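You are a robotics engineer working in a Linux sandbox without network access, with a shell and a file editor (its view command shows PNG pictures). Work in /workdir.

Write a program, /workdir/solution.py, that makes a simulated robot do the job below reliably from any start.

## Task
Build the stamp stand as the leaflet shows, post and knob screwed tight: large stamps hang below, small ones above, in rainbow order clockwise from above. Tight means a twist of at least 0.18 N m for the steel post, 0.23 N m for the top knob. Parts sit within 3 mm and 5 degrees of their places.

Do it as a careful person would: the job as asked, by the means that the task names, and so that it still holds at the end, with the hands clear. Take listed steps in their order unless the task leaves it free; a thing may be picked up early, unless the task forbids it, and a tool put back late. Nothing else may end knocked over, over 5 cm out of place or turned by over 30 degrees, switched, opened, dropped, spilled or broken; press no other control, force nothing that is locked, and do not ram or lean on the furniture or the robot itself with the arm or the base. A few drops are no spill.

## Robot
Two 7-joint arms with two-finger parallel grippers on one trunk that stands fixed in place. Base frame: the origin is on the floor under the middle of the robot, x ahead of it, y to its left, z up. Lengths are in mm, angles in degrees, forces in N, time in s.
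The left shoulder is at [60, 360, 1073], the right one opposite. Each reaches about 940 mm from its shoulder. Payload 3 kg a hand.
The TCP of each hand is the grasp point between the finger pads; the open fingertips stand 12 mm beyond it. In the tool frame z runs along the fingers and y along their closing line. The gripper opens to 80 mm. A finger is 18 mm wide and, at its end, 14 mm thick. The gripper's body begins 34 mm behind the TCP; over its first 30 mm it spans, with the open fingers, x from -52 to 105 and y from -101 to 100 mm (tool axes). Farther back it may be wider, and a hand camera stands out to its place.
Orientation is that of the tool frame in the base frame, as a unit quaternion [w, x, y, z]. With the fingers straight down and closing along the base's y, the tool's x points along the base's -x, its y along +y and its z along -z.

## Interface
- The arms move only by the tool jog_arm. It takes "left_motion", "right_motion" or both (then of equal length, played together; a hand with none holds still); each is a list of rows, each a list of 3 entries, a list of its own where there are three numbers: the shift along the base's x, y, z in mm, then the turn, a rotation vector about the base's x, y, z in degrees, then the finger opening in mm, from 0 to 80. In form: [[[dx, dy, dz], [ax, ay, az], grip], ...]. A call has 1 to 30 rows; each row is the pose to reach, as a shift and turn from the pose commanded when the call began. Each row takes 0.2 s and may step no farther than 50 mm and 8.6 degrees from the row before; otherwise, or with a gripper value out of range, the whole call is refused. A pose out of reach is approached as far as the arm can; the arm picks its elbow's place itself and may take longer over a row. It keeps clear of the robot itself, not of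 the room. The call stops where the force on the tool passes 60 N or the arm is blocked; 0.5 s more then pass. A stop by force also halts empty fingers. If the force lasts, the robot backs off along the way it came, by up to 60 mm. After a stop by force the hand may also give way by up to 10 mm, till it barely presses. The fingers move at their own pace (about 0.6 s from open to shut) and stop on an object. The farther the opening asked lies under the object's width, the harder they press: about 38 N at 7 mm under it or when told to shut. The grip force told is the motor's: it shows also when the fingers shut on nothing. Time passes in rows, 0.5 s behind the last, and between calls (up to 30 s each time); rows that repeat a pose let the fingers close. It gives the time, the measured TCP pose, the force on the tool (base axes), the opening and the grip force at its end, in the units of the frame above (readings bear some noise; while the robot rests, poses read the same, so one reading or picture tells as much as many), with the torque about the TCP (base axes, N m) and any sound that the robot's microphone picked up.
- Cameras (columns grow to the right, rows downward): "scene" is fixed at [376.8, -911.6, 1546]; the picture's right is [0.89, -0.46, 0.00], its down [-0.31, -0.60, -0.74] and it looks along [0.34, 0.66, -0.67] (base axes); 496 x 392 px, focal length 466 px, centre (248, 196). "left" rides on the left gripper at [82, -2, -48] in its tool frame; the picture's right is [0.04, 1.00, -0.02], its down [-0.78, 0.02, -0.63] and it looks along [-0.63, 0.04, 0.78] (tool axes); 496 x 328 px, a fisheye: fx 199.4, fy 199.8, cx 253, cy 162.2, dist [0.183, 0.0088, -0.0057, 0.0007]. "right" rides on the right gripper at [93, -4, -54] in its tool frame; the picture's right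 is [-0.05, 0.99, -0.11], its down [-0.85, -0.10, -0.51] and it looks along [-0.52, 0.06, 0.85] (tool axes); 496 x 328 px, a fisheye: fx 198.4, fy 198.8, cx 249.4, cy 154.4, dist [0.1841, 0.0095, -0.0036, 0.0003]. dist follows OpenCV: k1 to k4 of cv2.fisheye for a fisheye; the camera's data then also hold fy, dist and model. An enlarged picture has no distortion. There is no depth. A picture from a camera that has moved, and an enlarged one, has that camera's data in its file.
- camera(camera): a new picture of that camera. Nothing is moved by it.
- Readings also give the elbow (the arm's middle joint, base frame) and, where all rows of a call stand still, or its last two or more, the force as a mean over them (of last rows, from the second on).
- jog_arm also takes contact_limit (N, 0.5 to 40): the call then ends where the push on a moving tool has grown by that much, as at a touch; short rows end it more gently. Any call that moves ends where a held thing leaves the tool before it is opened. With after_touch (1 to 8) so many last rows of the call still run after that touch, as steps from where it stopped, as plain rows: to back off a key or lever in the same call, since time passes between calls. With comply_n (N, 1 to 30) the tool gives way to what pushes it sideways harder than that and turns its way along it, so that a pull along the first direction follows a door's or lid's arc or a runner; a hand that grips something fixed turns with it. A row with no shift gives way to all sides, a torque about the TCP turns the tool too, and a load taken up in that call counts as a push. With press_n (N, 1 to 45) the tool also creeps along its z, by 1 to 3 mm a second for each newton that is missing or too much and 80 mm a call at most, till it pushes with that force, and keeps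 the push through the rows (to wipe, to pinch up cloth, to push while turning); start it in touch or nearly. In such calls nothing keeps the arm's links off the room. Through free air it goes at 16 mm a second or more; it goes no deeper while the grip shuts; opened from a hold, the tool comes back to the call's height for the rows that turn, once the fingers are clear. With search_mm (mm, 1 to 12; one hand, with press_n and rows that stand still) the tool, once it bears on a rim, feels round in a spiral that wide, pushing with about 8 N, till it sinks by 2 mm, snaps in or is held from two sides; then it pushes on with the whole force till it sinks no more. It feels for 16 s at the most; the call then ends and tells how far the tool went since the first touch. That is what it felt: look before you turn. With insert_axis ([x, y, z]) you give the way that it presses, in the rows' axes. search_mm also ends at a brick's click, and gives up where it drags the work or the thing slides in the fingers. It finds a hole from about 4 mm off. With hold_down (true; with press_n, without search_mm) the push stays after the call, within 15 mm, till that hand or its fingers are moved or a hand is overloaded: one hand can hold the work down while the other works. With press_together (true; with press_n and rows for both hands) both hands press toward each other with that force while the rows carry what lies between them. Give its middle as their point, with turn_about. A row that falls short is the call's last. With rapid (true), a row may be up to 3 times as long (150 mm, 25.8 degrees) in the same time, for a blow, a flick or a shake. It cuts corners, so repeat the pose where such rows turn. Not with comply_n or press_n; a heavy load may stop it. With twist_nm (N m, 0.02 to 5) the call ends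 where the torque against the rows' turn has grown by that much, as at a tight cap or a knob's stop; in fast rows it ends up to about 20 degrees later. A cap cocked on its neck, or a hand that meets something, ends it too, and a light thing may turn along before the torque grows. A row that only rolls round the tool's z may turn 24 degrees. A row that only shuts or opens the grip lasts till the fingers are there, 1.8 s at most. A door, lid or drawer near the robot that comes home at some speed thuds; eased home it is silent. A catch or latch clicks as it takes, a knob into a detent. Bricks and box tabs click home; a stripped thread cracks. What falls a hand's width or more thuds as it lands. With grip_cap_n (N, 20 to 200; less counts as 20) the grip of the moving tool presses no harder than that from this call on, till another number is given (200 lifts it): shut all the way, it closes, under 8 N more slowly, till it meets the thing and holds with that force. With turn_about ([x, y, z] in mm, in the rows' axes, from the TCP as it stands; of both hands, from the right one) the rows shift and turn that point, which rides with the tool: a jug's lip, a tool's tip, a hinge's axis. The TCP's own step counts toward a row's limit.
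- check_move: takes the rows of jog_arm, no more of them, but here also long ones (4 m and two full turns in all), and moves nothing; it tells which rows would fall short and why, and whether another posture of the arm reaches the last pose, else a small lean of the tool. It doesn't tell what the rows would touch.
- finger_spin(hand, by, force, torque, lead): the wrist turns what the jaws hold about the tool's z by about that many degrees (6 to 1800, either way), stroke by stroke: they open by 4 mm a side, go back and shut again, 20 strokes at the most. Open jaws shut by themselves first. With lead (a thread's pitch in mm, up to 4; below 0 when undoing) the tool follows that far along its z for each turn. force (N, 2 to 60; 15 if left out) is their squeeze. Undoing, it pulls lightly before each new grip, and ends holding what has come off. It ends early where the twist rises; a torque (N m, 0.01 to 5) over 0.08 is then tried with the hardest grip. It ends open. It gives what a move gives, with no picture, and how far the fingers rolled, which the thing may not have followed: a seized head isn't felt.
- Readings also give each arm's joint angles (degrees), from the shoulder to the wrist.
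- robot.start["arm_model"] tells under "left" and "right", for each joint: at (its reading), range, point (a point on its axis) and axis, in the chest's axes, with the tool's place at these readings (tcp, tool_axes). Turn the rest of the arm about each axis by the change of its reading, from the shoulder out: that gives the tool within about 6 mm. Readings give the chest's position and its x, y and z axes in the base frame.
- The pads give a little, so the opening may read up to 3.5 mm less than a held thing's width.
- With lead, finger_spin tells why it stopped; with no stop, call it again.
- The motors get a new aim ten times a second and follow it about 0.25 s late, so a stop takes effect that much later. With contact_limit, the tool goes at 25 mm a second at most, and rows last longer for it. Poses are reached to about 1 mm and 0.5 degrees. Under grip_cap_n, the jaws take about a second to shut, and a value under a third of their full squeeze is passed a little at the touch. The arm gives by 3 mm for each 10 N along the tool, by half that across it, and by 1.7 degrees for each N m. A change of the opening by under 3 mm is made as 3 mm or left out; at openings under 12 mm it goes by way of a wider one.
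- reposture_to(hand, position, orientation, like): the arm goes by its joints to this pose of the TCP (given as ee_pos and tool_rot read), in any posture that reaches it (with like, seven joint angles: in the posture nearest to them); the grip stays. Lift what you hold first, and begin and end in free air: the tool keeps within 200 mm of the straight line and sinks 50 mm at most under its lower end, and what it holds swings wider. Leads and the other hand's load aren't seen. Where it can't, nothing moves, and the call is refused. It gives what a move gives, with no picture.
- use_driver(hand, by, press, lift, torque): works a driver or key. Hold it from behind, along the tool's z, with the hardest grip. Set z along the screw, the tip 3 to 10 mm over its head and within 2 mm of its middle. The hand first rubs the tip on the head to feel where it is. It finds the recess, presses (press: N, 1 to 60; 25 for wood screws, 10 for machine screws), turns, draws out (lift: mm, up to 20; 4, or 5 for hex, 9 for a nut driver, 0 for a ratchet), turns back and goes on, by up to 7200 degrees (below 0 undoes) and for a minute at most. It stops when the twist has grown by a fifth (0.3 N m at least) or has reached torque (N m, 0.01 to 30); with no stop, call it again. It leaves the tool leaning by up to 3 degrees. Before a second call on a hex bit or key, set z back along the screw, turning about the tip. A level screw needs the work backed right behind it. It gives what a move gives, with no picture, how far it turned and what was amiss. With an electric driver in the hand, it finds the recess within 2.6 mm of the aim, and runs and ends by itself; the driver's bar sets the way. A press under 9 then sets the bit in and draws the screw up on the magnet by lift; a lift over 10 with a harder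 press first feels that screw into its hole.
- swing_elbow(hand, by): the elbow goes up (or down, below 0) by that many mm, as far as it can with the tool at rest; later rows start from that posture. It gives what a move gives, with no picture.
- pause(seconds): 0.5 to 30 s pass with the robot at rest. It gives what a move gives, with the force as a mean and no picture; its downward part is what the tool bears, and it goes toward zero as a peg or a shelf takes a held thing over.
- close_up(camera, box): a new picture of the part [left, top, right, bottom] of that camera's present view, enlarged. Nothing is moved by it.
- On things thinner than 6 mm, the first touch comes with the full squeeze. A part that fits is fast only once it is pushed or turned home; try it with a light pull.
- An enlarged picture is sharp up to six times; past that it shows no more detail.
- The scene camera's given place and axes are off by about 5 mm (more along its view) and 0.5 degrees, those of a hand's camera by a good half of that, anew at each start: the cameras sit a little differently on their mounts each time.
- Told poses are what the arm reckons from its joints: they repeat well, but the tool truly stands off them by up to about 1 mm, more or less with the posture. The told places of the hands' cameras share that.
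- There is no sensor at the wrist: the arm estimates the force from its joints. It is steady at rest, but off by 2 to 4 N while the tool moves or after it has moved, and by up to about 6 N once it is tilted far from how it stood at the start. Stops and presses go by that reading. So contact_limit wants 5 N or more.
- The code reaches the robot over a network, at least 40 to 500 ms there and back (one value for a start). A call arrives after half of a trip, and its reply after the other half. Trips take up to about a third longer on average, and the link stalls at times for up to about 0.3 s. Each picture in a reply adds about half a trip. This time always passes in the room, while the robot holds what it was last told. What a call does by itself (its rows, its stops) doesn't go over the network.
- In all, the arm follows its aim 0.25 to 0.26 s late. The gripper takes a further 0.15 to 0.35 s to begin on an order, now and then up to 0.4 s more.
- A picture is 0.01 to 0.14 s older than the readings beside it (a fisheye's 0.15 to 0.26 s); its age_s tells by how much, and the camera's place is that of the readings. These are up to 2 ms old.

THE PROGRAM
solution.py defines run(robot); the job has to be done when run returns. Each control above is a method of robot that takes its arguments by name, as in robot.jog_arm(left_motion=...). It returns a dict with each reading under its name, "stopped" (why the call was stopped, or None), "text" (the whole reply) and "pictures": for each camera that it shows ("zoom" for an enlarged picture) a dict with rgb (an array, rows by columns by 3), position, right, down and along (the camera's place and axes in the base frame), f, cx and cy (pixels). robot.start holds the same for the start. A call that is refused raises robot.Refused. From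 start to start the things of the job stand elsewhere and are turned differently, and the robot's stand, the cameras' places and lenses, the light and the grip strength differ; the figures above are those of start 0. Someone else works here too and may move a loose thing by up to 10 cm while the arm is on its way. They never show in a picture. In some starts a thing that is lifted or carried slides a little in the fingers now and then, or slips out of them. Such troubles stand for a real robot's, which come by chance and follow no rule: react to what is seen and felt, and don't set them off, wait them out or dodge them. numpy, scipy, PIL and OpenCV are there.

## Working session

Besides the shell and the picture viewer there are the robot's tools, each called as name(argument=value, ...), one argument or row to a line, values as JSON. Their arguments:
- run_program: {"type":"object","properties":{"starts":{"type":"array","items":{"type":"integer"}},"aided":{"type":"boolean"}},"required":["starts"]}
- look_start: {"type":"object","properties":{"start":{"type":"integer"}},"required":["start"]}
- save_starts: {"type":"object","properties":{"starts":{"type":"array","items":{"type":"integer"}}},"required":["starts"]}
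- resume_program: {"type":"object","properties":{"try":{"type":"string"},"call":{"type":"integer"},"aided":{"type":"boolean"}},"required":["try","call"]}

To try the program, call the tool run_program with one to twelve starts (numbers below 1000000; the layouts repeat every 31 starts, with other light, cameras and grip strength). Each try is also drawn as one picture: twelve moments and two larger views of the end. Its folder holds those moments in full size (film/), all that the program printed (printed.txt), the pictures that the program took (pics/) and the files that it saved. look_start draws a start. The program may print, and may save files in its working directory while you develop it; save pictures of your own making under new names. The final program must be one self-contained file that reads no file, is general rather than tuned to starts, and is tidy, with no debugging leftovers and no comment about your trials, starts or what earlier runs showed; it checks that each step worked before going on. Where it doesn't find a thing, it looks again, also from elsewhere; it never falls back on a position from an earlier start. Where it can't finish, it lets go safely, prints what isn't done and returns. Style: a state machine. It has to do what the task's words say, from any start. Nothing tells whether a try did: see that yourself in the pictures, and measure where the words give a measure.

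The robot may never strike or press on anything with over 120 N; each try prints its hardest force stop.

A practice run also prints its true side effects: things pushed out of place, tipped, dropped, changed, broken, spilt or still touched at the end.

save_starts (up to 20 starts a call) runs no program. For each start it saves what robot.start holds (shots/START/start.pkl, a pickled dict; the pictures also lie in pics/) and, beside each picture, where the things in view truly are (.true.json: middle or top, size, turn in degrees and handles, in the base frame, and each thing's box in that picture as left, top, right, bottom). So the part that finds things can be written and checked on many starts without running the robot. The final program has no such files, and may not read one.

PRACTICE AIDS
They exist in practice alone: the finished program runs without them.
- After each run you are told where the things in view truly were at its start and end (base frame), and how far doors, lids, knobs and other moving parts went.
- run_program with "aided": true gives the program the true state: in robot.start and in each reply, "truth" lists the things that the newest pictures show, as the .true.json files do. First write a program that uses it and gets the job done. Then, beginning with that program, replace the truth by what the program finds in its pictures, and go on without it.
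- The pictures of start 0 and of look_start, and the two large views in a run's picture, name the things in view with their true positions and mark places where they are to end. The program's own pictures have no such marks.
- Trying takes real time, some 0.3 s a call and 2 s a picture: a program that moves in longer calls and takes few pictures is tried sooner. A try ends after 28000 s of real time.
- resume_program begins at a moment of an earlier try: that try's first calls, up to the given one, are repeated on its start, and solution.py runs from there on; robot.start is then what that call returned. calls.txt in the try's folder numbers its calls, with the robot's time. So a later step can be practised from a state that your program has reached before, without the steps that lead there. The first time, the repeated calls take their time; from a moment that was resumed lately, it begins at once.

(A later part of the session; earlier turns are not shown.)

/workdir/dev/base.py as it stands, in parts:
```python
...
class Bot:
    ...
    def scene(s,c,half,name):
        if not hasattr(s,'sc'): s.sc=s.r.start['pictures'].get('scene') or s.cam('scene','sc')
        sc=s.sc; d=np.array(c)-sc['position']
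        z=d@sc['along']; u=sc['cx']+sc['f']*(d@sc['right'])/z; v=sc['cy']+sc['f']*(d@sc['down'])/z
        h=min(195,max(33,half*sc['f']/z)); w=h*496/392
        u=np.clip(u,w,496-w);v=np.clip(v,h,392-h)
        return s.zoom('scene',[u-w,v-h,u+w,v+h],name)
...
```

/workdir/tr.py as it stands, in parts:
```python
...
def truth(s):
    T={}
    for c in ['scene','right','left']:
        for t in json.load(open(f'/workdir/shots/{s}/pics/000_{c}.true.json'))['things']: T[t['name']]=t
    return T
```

View /tmp/m.png

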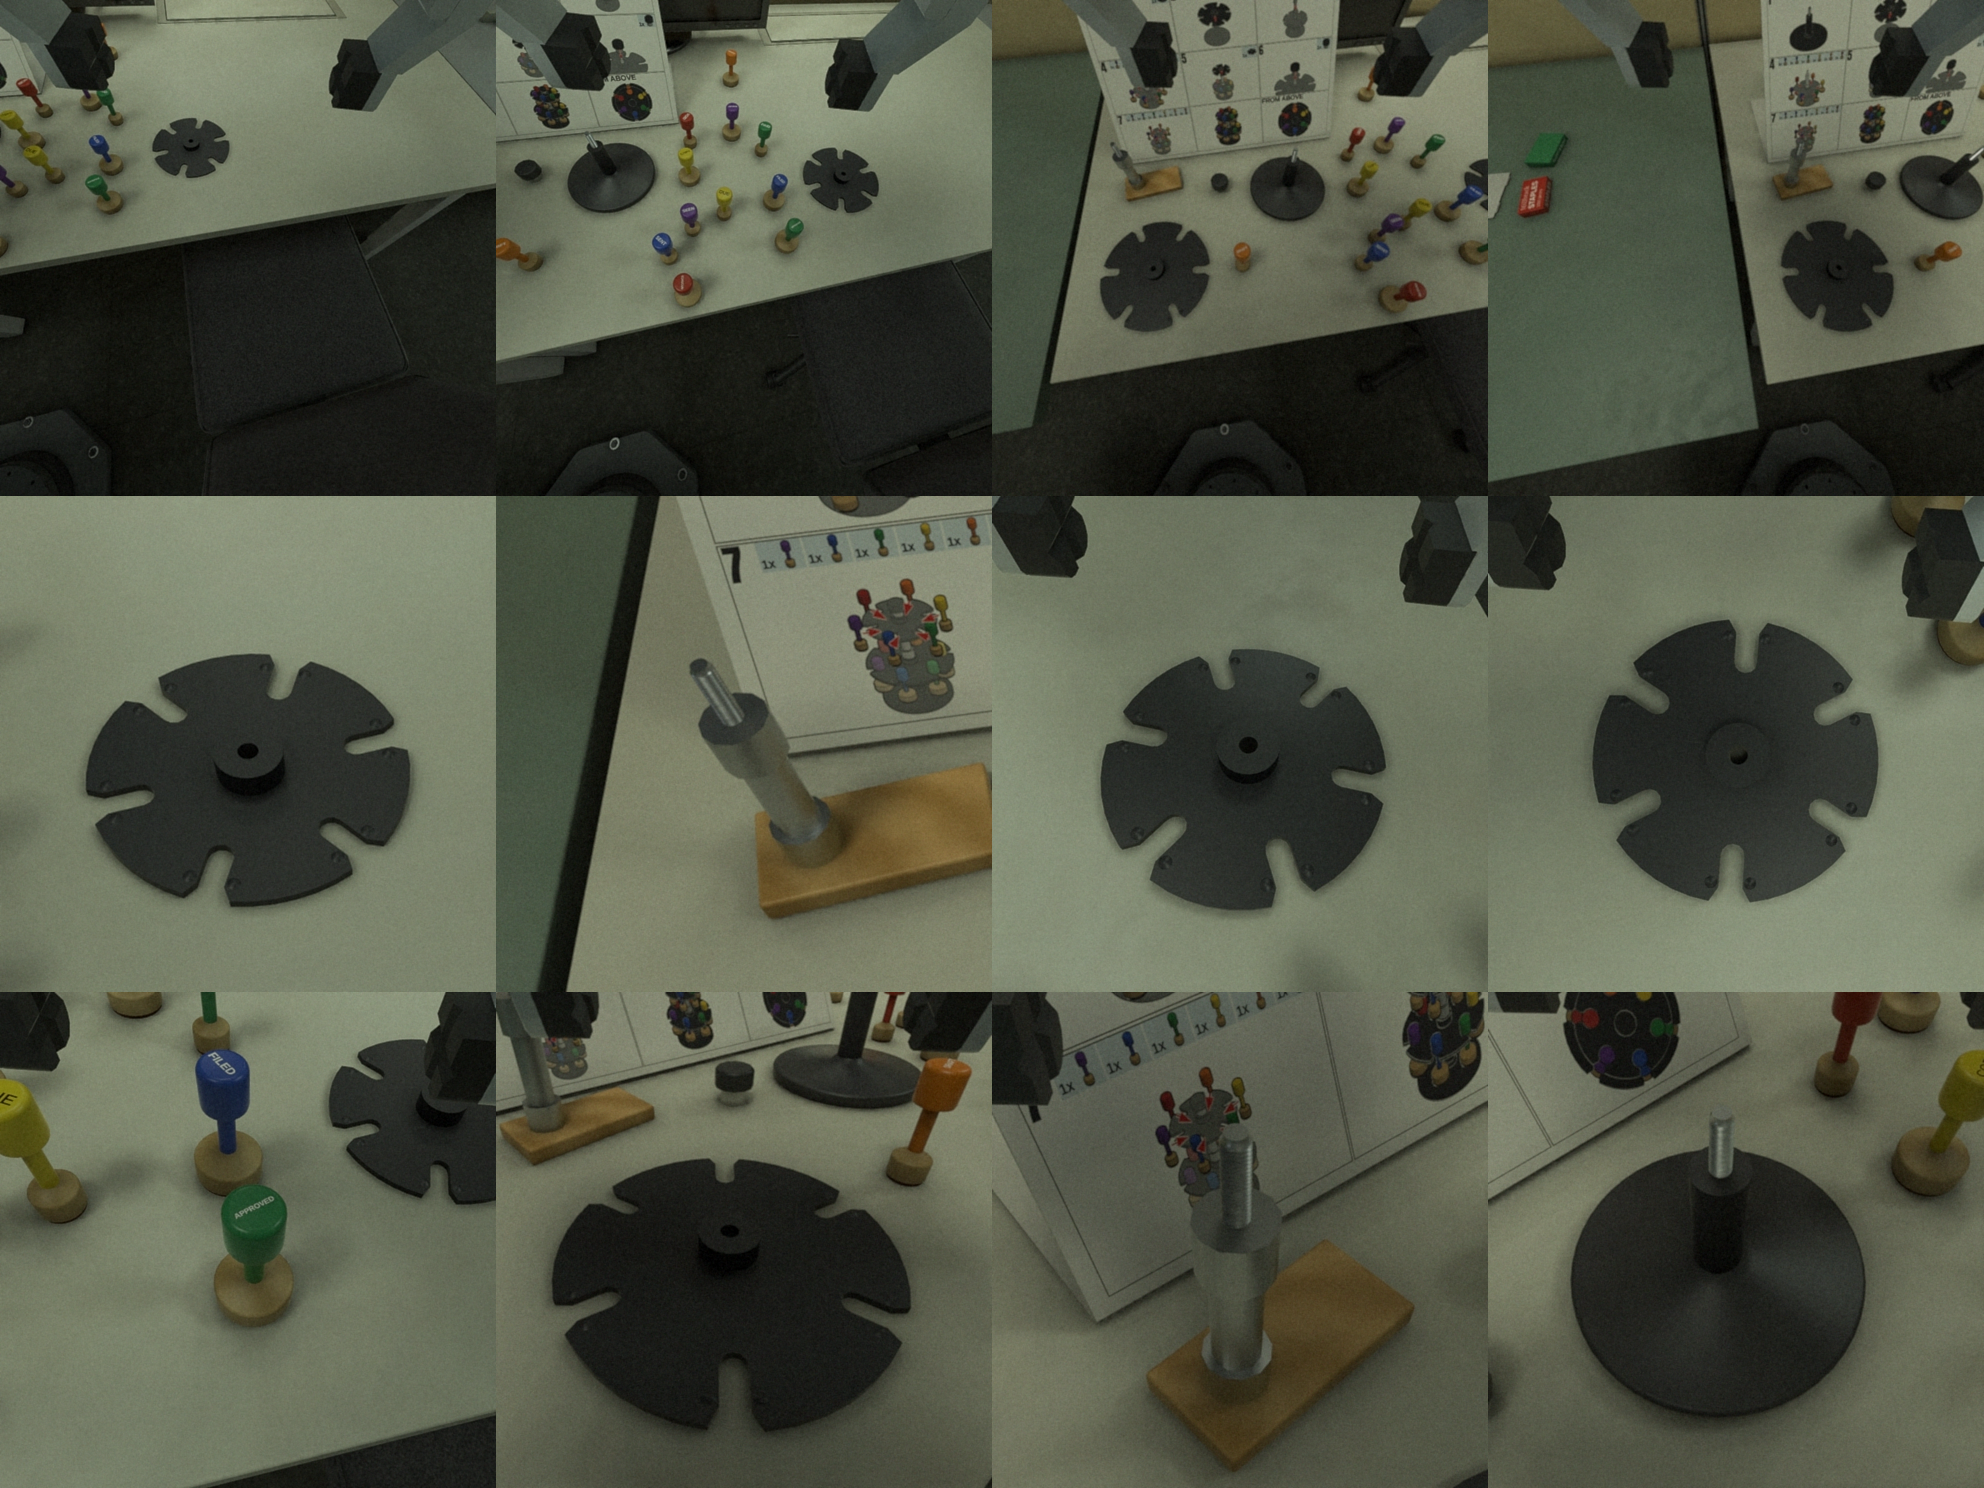

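```bash
cd /workdir/dev
cat > a_shapes.py <<'E'
"""Builds the stamp stand: large disc, post, large stamps, small disc, knob, small stamps.

The parts are found by fitting their outlines to pictures from the hand cameras. Every move is
checked against a model of the arm and of the things on the desk. A state machine goes through
the leaflet's steps and checks each one before it begins the next.

Lengths are in mm, angles in degrees, forces in N. Poses are 4 x 4 matrices in the base frame.
"""
import itertools

import cv2
import numpy as np
from scipy import ndimage
from scipy.spatial.transform import Rotation

HANDS = ("left", "right")
RAINBOW = ("red", "orange", "yellow", "green", "blue", "purple")
X, Y, Z = np.eye(3)


# ---------------------------------------------------------------- geometry

def norm(v):
    return np.linalg.norm(v, axis=-1)


def unit(v):
    return v / np.maximum(norm(v), 1e-9)[..., None]


def wrap(angle, period=360.0):
    return (angle + period / 2) % period - period / 2


def bearing(v):
    return np.degrees(np.arctan2(v[..., 1], v[..., 0]))


def heading(angle):
    a = np.radians(angle)
    return np.stack([np.cos(a), np.sin(a), 0 * a], -1)


def angle_between(a, b):
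    return np.degrees(np.arccos(np.clip((unit(a) * unit(b)).sum(-1), -1, 1)))


def turn(vector):
    return Rotation.from_rotvec(vector, degrees=True).as_matrix()


def turn_vector(matrix):
    return Rotation.from_matrix(matrix).as_rotvec(degrees=True)


def swing(a, b):
    """The smallest turn, as a rotation vector, that takes direction a to direction b."""
    return unit(np.cross(a, b) + 1e-9 * X) * angle_between(a, b)


def pose(position=(0, 0, 0), rotation=None):
    T = np.eye(4)
    T[:3, 3] = position
    if rotation is not None:
        T[:3, :3] = rotation
    return T


def inverse(T):
    return pose(-T[:3, :3].T @ T[:3, 3], T[:3, :3].T)


def apply(T, points):
    return points @ T[:3, :3].T + T[:3, 3]


def shifted(T, shift):
    return pose(T[:3, 3] + shift, T[:3, :3])


def turned(T, vector, about=None):
    """The pose T turned by a rotation vector about a point (its own origin if none is given)."""
    R = turn(vector)
    about = T[:3, 3] if about is None else about
    return pose(about + R @ (T[:3, 3] - about), R @ T[:3, :3])


# ---------------------------------------------------------------- the parts
# The kit's proportions at scale 1; the scale itself is measured. A part is a stack of convex
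# pieces round its z axis, each with a material and a profile of (radius, height) points.

PLATE, HUB_TOP = 4.0, 16.0
SHOULDER, STUD_TOP = 82.0, 110.0
HEAD_UNDER, HEAD_TOP, HEAD_RADIUS = 50.0, 72.0, 11.0
KNOB_TOP, KNOB_RADIUS = 28.0, 16.5
SEAT_DEPTH, SLOT_HALF, MOUTH_DEPTH, MOUTH_HALF = 22.0, 5.5, 6.0, 9.0
THREAD_PITCH = 1.25


def cylinder(radius, low, high):
    return [(radius, low), (radius, high)]


def stamp_pieces(r):
    return [("wood", [(r - 0.7, 2.2), (r, 3.5), (r, 12.0), (r - 1.5, 14.0), (5.0, 18.0)]),
            ("paint", cylinder(4.25, 18.0, HEAD_UNDER)),
            ("paint", [(10.0, HEAD_UNDER), (HEAD_RADIUS, 51.5), (HEAD_RADIUS, 69.0), (10.3, 71.0), (8.5, HEAD_TOP)])]


def disc_pieces(r):
    return [("black", cylinder(r, 0.0, PLATE)), ("black", cylinder(15.0, PLATE, HUB_TOP))]


SHAPES = {
    "foot": [("black", [(68.0, 0.5), (68.0, 7.0), (66.0, 9.0), (14.0, 14.0)]),
             ("black", cylinder(11.0, 14.0, SHOULDER)),
             ("steel", cylinder(3.9, SHOULDER, STUD_TOP - 0.5))],
    "post": [("steel", cylinder(12.3, 0.0, 16.0)),
             ("steel", cylinder(9.0, 16.0, 60.0)),
             ("steel", cylinder(12.3, 60.0, SHOULDER)),
             ("steel", cylinder(3.9, SHOULDER, STUD_TOP - 0.5))],
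    "knob": [("steel", cylinder(12.0, 0.0, 12.0)),
             ("black", [(KNOB_RADIUS, 12.0), (KNOB_RADIUS, 26.0), (14.5, KNOB_TOP)])],
    "large disc": disc_pieces(84.0),
    "small disc": disc_pieces(70.0),
    "large stamp": stamp_pieces(18.0),
    "small stamp": stamp_pieces(12.0),
}


def disc_outline(radius):
    """Points on the rim and in the six slots of a disc, with the outward normal at each."""
    seat = radius - SEAT_DEPTH
    lip = np.array([np.sqrt(radius ** 2 - MOUTH_HALF ** 2), MOUTH_HALF, 0])
    throat = np.array([radius - MOUTH_DEPTH, SLOT_HALF, 0])
    half = [(seat * X + SLOT_HALF * heading(a), -heading(a)) for a in (165.0, 135.0, 105.0)]
    half += [(x * X + SLOT_HALF * Y, -Y) for x in np.linspace(seat + 2, throat[0] - 1.5, 4)]
    half += [((lip + throat) / 2, unit(np.cross(lip - throat, Z)))]
    half += [(radius * heading(a), heading(a)) for a in np.linspace(bearing(lip) + 2, 28.5, 7)]
    half = np.array(half)
    slot = np.concatenate([half, half * [1, -1, 1]])
    whole = np.concatenate([slot @ turn(Z * 60 * k).T for k in range(6)])
    return whole[:, 0], whole[:, 1]


class Part:
    """One part of the kit, with the pose that it is believed to have."""

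    def __init__(self, kind, T, scale, colour=None):
        self.kind, self.T, self.scale, self.colour = kind, T, scale, colour
        self.score = 0.0

    def __str__(self):
        return self.kind.replace(" ", f" {self.colour} ") if self.colour else self.kind

    def at(self, T):
        return Part(self.kind, T, self.scale, self.colour)

    @property
    def origin(self):
        return self.T[:3, 3]

    @property
    def axis(self):
        return self.T[:3, 2]

    @property
    def yaw(self):
        return bearing(self.T[:3, 0])

    @property
    def radius(self):
        return self.scale * max(r for _, profile in SHAPES[self.kind] for r, _ in profile)

    @property
    def height(self):
        return self.scale * SHAPES[self.kind][-1][1][-1][1]

    @property
    def centre(self):
        return self.origin + self.axis * self.height / 2

    def point(self, height):
        """The point on the axis at a height given in the kit's proportions."""
        return self.origin + self.axis * height * self.scale

    def cylinders(self):
        """The pieces as plain cylinders: material, radius, lower end, upper end."""
        for material, profile in SHAPES[self.kind]:
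            radius = max(r for r, _ in profile)
            heights = [h for r, h in profile if r > 0.7 * radius]
            yield material, radius * self.scale, heights[0] * self.scale, heights[-1] * self.scale
E
cat > b_vision.py <<'E'


# ---------------------------------------------------------------- pictures

HUE_BORDERS = (-45.0, 11.0, 37.5, 85.0, 185.0, 247.0, 315.0)
RING = heading(np.arange(0.0, 360.0, 7.5))
NO_PAINT = -1


def box_corners(low, high):
    return np.array(list(itertools.product(*zip(low, high))), float)


def finger_boxes(gap):
    """The fingers as boxes in the tool frame."""
    for side in (-1, 1):
        for half_width, inner, outer, back, front in ((9, 0, 14.5, -8, 12), (10, 8, 21, -17, -8), (10.5, 12, 27, -34, -17)):
            ys = sorted((side * (gap / 2 + inner), side * (gap / 2 + outer)))
            yield (-half_width, ys[0], back), (half_width, ys[1], front)


def camera_pose(picture):
    axes = np.column_stack([picture["right"], picture["down"], picture["along"]])
    return pose(picture["position"], Rotation.from_matrix(axes).as_matrix())


def sample(image, pixels, nearest=False):
    """The image's values at pixel positions, which may have any shape."""
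    flat = (pixels.reshape(-1, 2) - 0.5).astype(np.float32)
    grid = np.pad(flat, ((0, -len(flat) % 512), (0, 0))).reshape(-1, 512, 2)
    values = cv2.remap(image, grid, None, cv2.INTER_NEAREST if nearest else cv2.INTER_LINEAR,
                       borderMode=cv2.BORDER_REPLICATE)
    return values.reshape((-1,) + image.shape[2:])[:len(flat)].reshape(pixels.shape[:-1] + image.shape[2:])


class View:
    """An enlarged picture from a hand camera. `mount` is the camera's pose in the tool frame."""

    def __init__(self, picture, tool, mount, gap):
        self.tool, self.mount, self.gap = tool, mount, gap
        self.focal, self.middle = picture["f"], np.array([picture["cx"], picture["cy"]])
        self.rgb = cv2.GaussianBlur(np.asarray(picture["rgb"], np.float32), (0, 0), 0.6)
        self.size = np.array(self.rgb.shape[1::-1])
        self.rgb *= 150.0 / max(np.percentile(self.rgb.mean(2), 92), 70.0)
        hue, saturation, value = cv2.split(cv2.cvtColor(cv2.GaussianBlur(self.rgb, (0, 0), 0.7), cv2.COLOR_RGB2HSV))
        self.hue = wrap(hue - 135.0) + 135.0
        self.saturation = saturation
        self.paint = np.clip(np.digitize(self.hue, HUE_BORDERS) - 1, 0, 5).astype(np.int16)
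        least = np.array([0.58, 0.70, 0.68, 0.48, 0.45, 0.40])[self.paint]
        self.paint[(saturation < least) | (value < 28)] = NO_PAINT
        self.dark = (value < 88) & (self.paint == NO_PAINT) & (saturation * value < 22)
        self.free = self.unhidden_pixels()

    @property
    def T(self):
        return self.tool @ self.mount

    def project(self, points, T=None):
        local = apply(inverse(self.T if T is None else T), points)
        return self.middle + self.focal * local[..., :2] / np.maximum(local[..., 2:], 1.0)

    def rays(self, pixels):
        flat = (pixels - self.middle) / self.focal
        return np.concatenate([flat, np.ones_like(flat[..., :1])], -1) @ self.T[:3, :3].T

    def on_level(self, pixels, z):
        """Where the pixels' rays meet the level z."""
        rays, eye = self.rays(pixels), self.T[:3, 3]
        return eye + rays * (z - eye[2]) / np.minimum(rays[..., 2:], -0.02)

    def pixels_per_mm(self, point):
        return self.focal / np.maximum(apply(inverse(self.T), point)[..., 2], 1.0)

    def shows(self, pixels, border=3):
        inside = ((pixels > border) & (pixels < self.size - border)).all(-1)
        return inside & (sample(self.free, pixels, nearest=True) > 0)

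    def fill(self, mask, points, value):
        hull = cv2.convexHull(np.clip(self.project(points), -5000, 5000).astype(np.int32))
        cv2.fillConvexPoly(mask, hull, value)

    def unhidden_pixels(self):
        """The pixels that aren't taken up by the hand itself."""
        mask = np.ones(self.rgb.shape[:2], np.uint8)
        for low, high in (*finger_boxes(self.gap), ((-22, -100, -50), (22, 100, -34))):
            self.fill(mask, apply(self.tool, box_corners(np.subtract(low, 1.2), np.add(high, 1.2))), 0)
        return mask


# ---------------------------------------------------------------- outlines

def ray_entry(eye, rays, radius, low, high):
    """How far along each ray a cylinder round the z axis begins; infinite for a miss."""
    a = np.maximum((rays[:, :2] ** 2).sum(1), 1e-12)
    b = rays[:, :2] @ eye[:2]
    square = b * b - a * (eye[:2] @ eye[:2] - radius ** 2)
    root = np.sqrt(np.maximum(square, 0))
    ends = (np.array([[low], [high]]) - eye[2]) / np.where(abs(rays[:, 2]) < 1e-9, 1e-9, rays[:, 2])
    entry, leave = np.maximum((-b - root) / a, ends.min(0)), np.minimum((-b + root) / a, ends.max(0))
    return np.where((square > 0) & (entry < leave) & (leave > 0), entry, np.inf)


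def piece_outline(part, index, view):
    """Points in space along the outline of one piece, and its outward normals in the picture."""
    profile = SHAPES[part.kind][index][1]
    if "disc" in part.kind and index == 0:
        points, normals = disc_outline(profile[0][0])
        eye = apply(inverse(part.T), view.T[:3, 3]) / part.scale
        averted = ((eye - points) * normals).sum(1) < 0
        points = apply(part.T, (points + np.outer(averted == (eye[2] > 0), Z * PLATE)) * part.scale)
        pixels = view.project(points)
        along = view.project(points + np.cross(normals, Z) @ part.T[:3, :3].T) - pixels
        outward = view.project(points + normals @ part.T[:3, :3].T) - pixels
    else:
        cloud = apply(part.T, np.concatenate([RING * r + Z * h for r, h in profile]) * part.scale)
        flat = view.project(cloud)
        hull = cv2.convexHull(flat.astype(np.float32), returnPoints=False)[:, 0]
        hull = np.append(hull, hull[0])
        sides = np.diff(flat[hull], axis=0)
        run = np.append(0, np.cumsum(norm(sides)))
        count = int(np.clip(run[-1] / 4, 12, 20 + 1.5 * max(r for r, _ in profile) + profile[-1][1] - profile[0][1]))
        marks = (np.arange(count) + 0.5) * run[-1] / count
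        points = np.column_stack([np.interp(marks, run, cloud[hull, k]) for k in range(3)])
        along = sides[np.clip(np.searchsorted(run, marks) - 1, 0, len(sides) - 1)]
        outward = view.project(points) - flat.mean(0)
    normals = unit(along[:, ::-1] * [1, -1])
    return points, normals * np.sign((normals * outward).sum(1))[:, None]


class Outline:
    """The visible outline of a part in one view, as points that ride with the part."""

    def __init__(self, part, view, others=()):
        self.part, self.view = part, view
        pieces = [piece_outline(part, index, view) for index in range(len(SHAPES[part.kind]))]
        points, normals = (np.concatenate(columns) for columns in zip(*pieces))
        owner = np.repeat(np.arange(len(pieces)), [len(p) for p, _ in pieces])
        material = np.array([m for m, _ in SHAPES[part.kind]])[owner]
        pixels = view.project(points)
        depth = view.focal / view.pixels_per_mm(points)
        keep = view.shows(pixels) & (depth > 20)
        rays, eye = view.rays(pixels + normals), view.T[:3, 3]
        for other in (part, *(o for o in others if o is not part and overlap_in_view(part, o, eye))):
            local_eye, local_rays = apply(inverse(other.T), eye), rays @ other.T[:3, :3]
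            for index, (stuff, *size) in enumerate(other.cylinders()):
                entry = ray_entry(local_eye, local_rays, *size)
                alike = (material == stuff) & (stuff != "paint" or other.colour == part.colour)
                hidden = (entry < depth) | (np.isfinite(entry) & alike)
                keep &= ~hidden | ((owner == index) & (other is part))
        self.share = keep.mean()
        self.local = apply(inverse(part.T), points[keep]) / part.scale
        self.normals, self.material = normals[keep], material[keep]
        self.edges, self.found = pixels[keep], np.zeros(keep.sum(), bool)

    def points(self):
        return apply(self.part.T, self.local * self.part.scale)

    def strength(self, pixels):
        """How much each pixel (last axes: outline point, xy) looks like the edge expected there."""
        view, normals = self.view, self.normals
        sideways = normals[:, ::-1] * [1, -1]
        inner, outer = (sum(sample(view.rgb, pixels + side * normals + k * sideways) for k in (-1.2, 0, 1.2)) / 3
                        for side in (-0.9, 0.9))
        step = norm(outer - inner)
        black, paint = self.material == "black", self.material == "paint"
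        step[..., black] = ((outer - inner).sum(-1) / np.sqrt(3) * (inner.mean(-1) < 115))[..., black]
        if paint.any():
            colour = RAINBOW.index(self.part.colour)
            within, beyond = (sample(view.paint, pixels + side * normals, nearest=True) == colour for side in (-2.5, 2.5))
            step[..., paint] *= (within & ~beyond)[..., paint]
        return np.maximum(step, 0)

    def find_edges(self, reach):
        """Looks for the picture's edge within `reach` mm of each outline point."""
        if not len(self.local):
            return
        reach = np.clip(reach * self.view.pixels_per_mm(self.part.centre), 2.0, 30.0)
        offsets = np.arange(-np.ceil(reach) - 0.5, np.ceil(reach) + 0.6, 0.5)
        pixels = self.view.project(self.points())
        strength = self.strength(pixels + offsets[:, None, None] * self.normals)
        before, here, after = strength[:-2], strength[1:-1], strength[2:]
        peaks = (here >= before) & (here > after) & (here > 7)
        rating = peaks * np.sqrt(here) * np.exp(-0.5 * (offsets[1:-1, None] / reach) ** 2)
        best = rating.argmax(0), np.arange(len(pixels))
        bend = np.minimum(before[best] - 2 * here[best] + after[best], -1e-6)
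        offset = offsets[1:-1][best[0]] + np.clip(0.25 * (before[best] - after[best]) / bend, -0.25, 0.25)
        self.edges, self.found = pixels + offset[:, None] * self.normals, peaks[best]

    def misses(self, points=None, camera=None):
        """The distances, in pixels, from the outline to the edges that were found."""
        pixels = self.view.project(self.points() if points is None else points, camera)
        return ((pixels - self.edges) * self.normals).sum(1)[self.found]

    def hits(self):
        """For each outline point, whether the picture has its edge right there."""
        hits = self.found.copy()
        hits[self.found] = abs(self.misses()) < max(1.0, 0.6 * self.view.pixels_per_mm(self.part.centre))
        return hits


def overlap_in_view(a, b, eye):
    spread = sum(np.degrees(np.arcsin(min(1.0, np.hypot(p.radius, p.height / 2) / norm(p.centre - eye)))) for p in (a, b))
    return angle_between(a.centre - eye, b.centre - eye) < spread


def robust_step(misses, spreads, tolerance, so_far):
    """The change of parameters that best removes the misses; `spreads` weigh against large changes."""
    base = misses(np.zeros(len(spreads)))
    slopes = np.column_stack([(misses(0.01 * e) - base) / 0.01 for e in np.eye(len(spreads))])
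    prior, change = np.diag(1 / np.square(spreads)), np.zeros(len(spreads))
    for width in (3 * tolerance, 2 * tolerance, tolerance, tolerance, tolerance):
        weighted = slopes.T / (1 + ((base + slopes @ change) / width) ** 2) ** 2
        change = -np.linalg.solve(weighted @ slopes + prior, weighted @ base + prior @ so_far)
    return change


def slide(direction):
    return np.r_[direction, 0, 0, 0, 0]


def pivot(axis):
    return np.r_[0, 0, 0, axis, 0]


GROW = np.r_[0, 0, 0, 0, 0, 0, 0.01]
ON_DESK = (slide(X), slide(Y))


def fit(parts, views, freedoms=ON_DESK, others=(), reach=4.0):
    """Moves the parts, as one body and in the given ways, onto their edges in the views.

    Returns the share of the visible outline that the pictures bear out, or 0 if little is visible.
    """
    freedoms, total = np.array(freedoms), np.zeros(len(freedoms))
    for span in [r for r in (reach, reach * 0.7, reach * 0.45, reach * 0.25) if r > 1.2] + [1.2, 0.8]:
        outlines = [Outline(part, view, (*parts, *others)) for part in parts for view in views]
        outlines = [o for o in outlines if len(o.local) > 5]
        if sum(o.share for o in outlines) < 0.2:
            parts[0].score = 0.0
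            return 0.0
        for outline in outlines:
            outline.find_edges(span)
        if not len(freedoms):
            break
        centre, base = parts[0].centre, parts[0].origin

        def moved(points, change):
            step = change @ freedoms
            return (base + (points - base) * (1 + step[6]) - centre) @ turn(step[3:6]).T + centre + step[:3]

        tolerance = max(0.6, 0.3 * span * np.mean([o.view.pixels_per_mm(centre) for o in outlines]))
        change = robust_step(lambda c: np.concatenate([o.misses(moved(o.points(), c)) for o in outlines]),
                             np.full(len(freedoms), 5.0), tolerance, total)
        total += change
        step = change @ freedoms
        for part in parts:
            part.T = pose(moved(part.origin, change), turn(step[3:6]) @ part.T[:3, :3])
            part.scale *= 1 + step[6]
    parts[0].score = float(np.concatenate([o.hits() for o in outlines]).mean())
    return parts[0].score


def fit_mount(part, views, others):
    """Fits a camera's place on its hand, together with the part that all the views show."""
    freedoms = np.array([slide(X), slide(Y), slide(Z), pivot(Z) * ("disc" in part.kind), GROW])
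    spreads, total = np.r_[[10.0] * 5, [3.0] * 3, [0.3] * 3], np.zeros(11)
    for span in (9.0, 7.0, 5.0, 3.0, 2.0, 1.2, 0.8, 0.8):
        outlines = [Outline(part, view, others) for view in views]
        for outline in outlines:
            outline.find_edges(span)

        def changed(change):
            step = change[:5] @ freedoms
            return (turned(shifted(part.T, step[:3]), step[3:6]), part.scale * (1 + step[6]),
                    turned(shifted(views[0].mount, change[5:8]), change[8:]))

        def misses(change):
            T, scale, mount = changed(change)
            return np.concatenate([o.misses(apply(T, o.local * scale), o.view.tool @ mount) for o in outlines])

        change = robust_step(misses, spreads, max(0.8, 0.6 * span), total)
        total += change
        part.T, part.scale, mount = changed(change)
        for view in views:
            view.mount = mount
    return float(np.concatenate([o.hits() for o in outlines]).mean())
E
cat > vt.py <<'E'
import pickle,glob,os,sys
from PIL import Image
D=os.path.dirname(os.path.abspath(__file__))
for f in ('a_shapes','b_vision','c_find'):
    if os.path.exists(f'{D}/{f}.py'): exec(compile(open(f'{D}/{f}.py').read(),f,'exec'))
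np.set_printoptions(precision=2,suppress=True,linewidth=170)
STARTS=[0,1,6,7,8,10,11,14]
def mkview(p):
    t,R,gap,_=p['poses'][p['cam']]; tool=pose(t,R)
    v=View(p,tool,inverse(tool)@camera_pose(p),gap); v.cam=p['cam']; v.raw=p
    return v
def truth_parts(T):
    s=np.mean([T['large slotted disc']['size'][0]/168,T['stamp stand foot']['size'][0]/136,T['small slotted disc']['size'][0]/140])
    z0=np.mean([t['centre'][2]-h*s/2 for n,t in T.items() for k,h in (('foot',110),('disc',16),('red',72)) if k in n]+[T['stamp stand foot']['foot_top_z'][0]])
    P={}
    for n,t in T.items():
        w=n.split(); kind={'foot':'foot','post':'post','disc':w[0]+' disc','stamp':w[0]+' stamp','knob':'knob'}[w[-1]]
        p=Part(kind,pose([*t['centre'][:2],z0+(12*s if kind=='post' else 0)],turn(Z*t['yaw'])),s,w[1] if w[-1]=='stamp' else None); P[str(p)]=p
    return P,s,z0
def load(s,run='009'):
    P=pickle.load(open(f'{D}/../runs/{run}_start{s}/pics.pkl','rb'))
    V={k:mkview(p) for k,p in P.items()}
    for h in HANDS:
        vs=[v for v in V.values() if v.cam==h]
        M=pose(np.mean([v.mount[:3,3] for v in vs],0),Rotation.from_matrix([v.mount[:3,:3] for v in vs]).mean().as_matrix())
        for v in vs: v.tool=camera_pose(v.raw)@inverse(M); v.mount=M; v.told=M
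    return (V,*truth_parts(P['s0']['truth']))
def draw(v,parts,others=(),k=2,crop=None,span=1.5):
    im=cv2.resize(np.clip(v.rgb*1.4,0,255).astype('uint8'),None,fx=k,fy=k,interpolation=cv2.INTER_CUBIC)
    for p in parts:
        o=Outline(p,v,[*parts,*others])
        if not len(o.local): continue
        o.find_edges(span)
        for u,hit in zip(v.project(o.points()),o.hits()):
            cv2.circle(im,tuple(int(x) for x in (u*k-0.5)*16),16,(0,255,0) if hit else (255,0,255),-1,cv2.LINE_AA,4)
    if crop:
        c=v.project(parts[0].centre)*k; im=cv2.getRectSubPix(im,(crop,crop),tuple(map(float,np.round(c))))
    return im[::-1,::-1]
def show(ims,cols,out='/tmp/m.png'):
    ims=list(ims)
    while len(ims)%cols: ims.append(ims[0]*0)
    Image.fromarray(np.vstack([np.hstack(ims[i:i+cols]) for i in range(0,len(ims),cols)])).save(out)
def calib(V,P,verbose=False,yawoff=30):
    out={}
    for h in HANDS:
        n={'stamp stand foot':'foot','large slotted disc':'large disc','small slotted disc':'small disc'}[V[f'cal_{h}0'].raw['target']]
        far={'foot':'far_f_'+h,'large disc':'far_ld','small disc':'far_sd'}[n]
        vs=[V[f'cal_{h}{i}'] for i in range(4)]+[V[far]]
        p=P[n].at(turned(P[n].T,Z*yawoff))
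        sc=fit_mount(p,vs,[q for q in P.values() if q is not P[n]])
        for v in V.values():
            if v.cam==h: v.mount=vs[0].mount; v.free=v.unhidden_pixels()
        if verbose:
            res=[]
            for v in vs:
                q=p.at(p.T); fit([q],[v],(slide(X),slide(Y),slide(Z)),reach=2); res.append(norm(q.origin-p.origin))
            print(h,n,'score %.2f'%sc,'err',p.origin-P[n].origin,'s %.4f'%(p.scale/P[n].scale),'mount',vs[0].mount[:3,3]-vs[0].told[:3,3],turn_vector(vs[0].mount[:3,:3]@vs[0].told[:3,:3].T),'res',np.array(res))
        out[h]=(p,vs)
    return out
E
cat > t1.py <<'E'
from vt import *
ims=[]
for s in STARTS:
    V,P,sc,z0=load(s); print(s,sc,z0)
    o=calib(V,P,True)
    if s in(6,7):
      for h in HANDS:
        p,vs=o[h]; R=p.radius/p.scale
        gx,gy=np.meshgrid(np.arange(R-32,R+3,.08),np.arange(-15,15,.08))
        acc=0
        for k in range(6):
            pts=apply(p.T,np.stack([gx,gy,gx*0+2],-1)@turn(Z*60*k).T*p.scale)
            acc=acc+sample(vs[3].rgb,vs[3].project(pts))/6
        im=np.clip(acc*1.5,0,255).astype('uint8')
        for x in np.arange(-30,3,5): im[::4,int((x+32)/.08)]=(255,255,0)
        for y in np.arange(-10,15,5): im[int((y+15)/.08),::4]=(255,255,0)
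        for q in disc_outline(R)[0]: cv2.circle(im,(int((q[0]-R+32)/.08),int((q[1]+15)/.08)),2,(255,0,0),-1)
        ims.append(im[:374,:436])
show(ims,4)
E
time python3 t1.py
```

```text
0 0.9527544351073761 753.1260192966074
left large disc score 0.93 err [-0.31  0.67 -0.15] s 0.9994 mount [-1.69 -0.42  4.05] [-0.12 -0.12  0.03] res [0.22 0.26 0.18 0.25 0.04]
right foot score 0.86 err [-0.33  0.22  2.16] s 1.0017 mount [-3.89  0.83 -1.18] [-0.2   0.1  -0.02] res [0.31 0.77 0.3  0.12 0.37]
1 1.0428804855275444 740.6446817615935
left large disc score 0.78 err [-0.84  0.59  0.21] s 0.9972 mount [-1.84 -1.27 -0.54] [ 0.12 -0.37  0.11] res [0.19 1.67 0.18 0.08 0.02]
right small disc score 0.80 err [ 0.21  0.03 -1.14] s 0.9954 mount [-0.77 -1.    2.42] [-0.5  -0.58  0.64] res [0.62 0.62 0.42 0.34 0.1 ]
6 1.0 749.0
left large disc score 0.88 err [ 0.19 -0.42 -0.57] s 0.9957 mount [-0.96 -1.33  2.95] [ 0.06 -0.11 -0.19] res [0.61 0.27 0.18 0.17 0.04]
right small disc score 0.86 err [ 0.86 -0.96  1.22] s 0.9966 mount [ 4.28  1.97 -1.72] [-0.1   0.01 -0.17] res [0.16 0.7  0.84 0.98 0.02]
7 0.9503034547152195 758.6844343292873
left large disc score 0.81 err [-0.59 -0.64 -1.3 ] s 0.9958 mount [-0.84  0.34 -1.6 ] [ 0.12 -0.46  0.29] res [0.89 0.52 0.63 0.49 0.03]
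right small disc score 0.77 err [-0.62  0.39 -0.25] s 1.0018 mount [-3.52 -2.77 -3.53] [ 0.16 -0.19  0.04] res [0.94 0.49 1.02 1.86 0.01]
8 1.0224323062558356 748.1320300342359
left large disc score 0.90 err [-0.41  0.39  0.18] s 1.0015 mount [ 0.25 -1.25 -2.12] [-0.22 -0.09  0.21] res [0.35 0.37 0.29 0.27 0.04]
right foot score 0.79 err [-0.67 -0.49  1.07] s 1.0061 mount [ 0.3  -2.82  2.08] [0.16 0.28 0.19] res [0.12 0.17 0.08 1.29 0.25]
10 0.9707516339869281 745.6970860566448
left large disc score 0.87 err [-0.47  0.4  -0.37] s 0.9985 mount [-1.22 -2.04  4.16] [ 0.18 -0.06  0.17] res [0.11 1.2  0.2  0.07 0.03]
right small disc score 0.90 err [-0.24 -0.37 -0.2 ] s 0.9966 mount [ 0.71 -3.04  0.56] [ 0.08 -0.01  0.16] res [0.69 0.22 0.12 0.23 0.13]
11 1.0068160597572362 758.8375505757858
left large disc score 0.85 err [-0.72 -0.33 -0.29] s 0.9967 mount [-3.56  2.   -0.03] [-0.36 -0.17 -0.06] res [0.22 0.49 0.18 0.17 0.02]
right foot score 0.78 err [-0.04  0.23  1.95] s 1.0022 mount [ 6.13 -3.36 -3.83] [ 0.03  0.   -0.29] res [0.1  0.38 1.3  0.12 0.25]
14 0.9639355742296919 750.1928688141921
left large disc score 0.87 err [-0.43  0.02 -1.  ] s 0.9992 mount [-2.73 -2.5   0.02] [ 0.1  -0.14 -0.25] res [0.61 0.23 0.15 0.66 0.01]
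right small disc score 0.78 err [ 0.01 -0.56  0.96] s 0.9972 mount [-3.26 -3.14  1.57] [ 0.14  0.07 -0.08] res [1.29 0.56 0.32 0.19 0.08]
real	0m5.045s
user	0m4.888s
sys	0m0.373s
```

View /tmp/m.png

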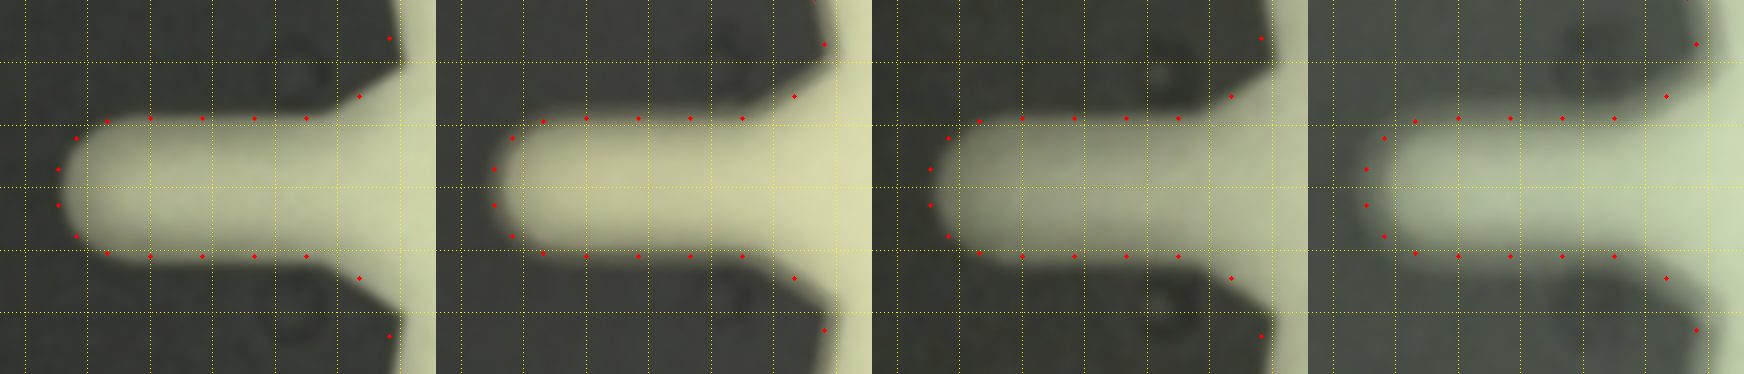

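```bash
cd /workdir/dev; sed -i 's/MOUTH_HALF = 22.0, 5.5, 6.0, 9.0/MOUTH_HALF = 21.0, 6.0, 6.0, 9.2/' a_shapes.py; cat > t2.py <<'E'
from vt import *
ims=[]; acc={}
for s in STARTS:
    V,P,sc,z0=load(s)
    o=calib(V,P)
    for h in HANDS:
        p,vs=o[h]
        if 'disc' in p.kind:
          for v in vs[:4]:
            q=p.at(p.T); fit([q],[v],(slide(X),slide(Y),slide(Z),pivot(Z)),reach=2)
            ol=Outline(q,v); ol.find_edges(1.5)
            L=ol.local[ol.found]; m=-ol.misses()/v.pixels_per_mm(ol.points()[ol.found])
            for l,x in zip(L,m): acc.setdefault((p.kind,round(abs(wrap(bearing(l),60)),1),round(np.hypot(*l[:2]))),{}).setdefault(round(l[2]),[]).append(x)
    if s in(0,1):
        sc=o['left'][0].scale
        for p in P.values(): p.scale=sc
        for n,k in (('foot','fo'),('post','po'),(None,'st0')):
            v=V[k]
            ps=[P[n]] if n else [p for p in P.values() if p.colour and v.shows(v.project(p.centre)[None])[0]]
            for p in ps:
                t=p.origin.copy(); print(s,p,round(fit([p],[v],others=P.values()),2),p.origin-t)
            ims.append(draw(v,ps,list(P.values()),k=1.3))
for k in sorted(acc):
    if k[2]>30: print(k[0],float(k[1]),k[2],{z:round(float(np.median(x)),2) for z,x in sorted(acc[k].items())})
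show(ims,3)
E
python3 t2.py
```

```text
0 foot 0.88 [ 0.6  -0.12  0.  ]
0 post 0.9 [-0.46 -0.34  0.  ]
0 large yellow stamp 0.7 [-0.23 -0.57  0.  ]
0 large green stamp 0.47 [-0.57 -0.35  0.  ]
0 small orange stamp 0.73 [ 0.64 -0.44  0.  ]
0 small green stamp 0.64 [-0.74 -0.47  0.  ]
1 foot 0.69 [1.01 0.65 0.  ]
1 post 0.83 [ 2.96 -2.86  0.  ]
1 large blue stamp 0.59 [-0.05 -1.97  0.  ]
1 large purple stamp 0.49 [ 0.56 -2.09  0.  ]
1 small yellow stamp 0.67 [-1.24 -0.07  0.  ]
1 small green stamp 0.7 [-0.57 -1.14  0.  ]
large disc 1.6 57 {0: -0.45, 4: -0.39}
large disc 4.1 59 {0: -0.18, 4: -0.18}
large disc 4.5 77 {0: 0.02, 4: 0.07}
large disc 4.7 73 {0: 0.05, 4: 0.12}
large disc 5.0 69 {0: 0.07, 4: 0.13}
large disc 5.3 65 {0: 0.09, 4: 0.13}
large disc 5.4 62 {0: 0.19, 4: 0.14}
large disc 5.4 81 {0: -0.39, 4: -0.38}
large disc 8.3 84 {0: 0.03, 4: 0.02}
large disc 11.7 84 {0: -0.02, 4: -0.02}
large disc 15.0 84 {0: 0.08, 4: 0.09}
large disc 18.4 84 {0: -0.07, 4: -0.03}
large disc 21.8 84 {0: 0.09, 4: 0.09}
large disc 25.1 84 {0: -0.04, 4: -0.03}
large disc 28.5 84 {0: 0.01, 4: 0.02}
small disc 2.1 43 {0: -0.4, 4: -0.42}
small disc 5.4 45 {0: -0.14, 4: -0.2}
small disc 5.5 63 {0: 0.04, 4: 0.06}
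small disc 5.8 59 {0: 0.1, 4: 0.12}
small disc 6.2 55 {0: 0.09, 4: 0.15}
small disc 6.5 67 {0: -0.36, 4: -0.4}
small disc 6.7 51 {0: 0.12, 4: 0.16}
small disc 7.0 48 {0: 0.15, 4: 0.17}
small disc 9.6 70 {0: -0.03, 4: 0.02}
small disc 12.7 70 {0: -0.05, 4: -0.0}
small disc 15.9 70 {0: 0.04, 4: 0.06}
small disc 19.0 70 {0: -0.05, 4: -0.02}
small disc 22.2 70 {0: 0.03, 4: 0.06}
small disc 25.3 70 {0: -0.05, 4: -0.0}
small disc 28.5 70 {0: -0.01, 4: 0.02}
```

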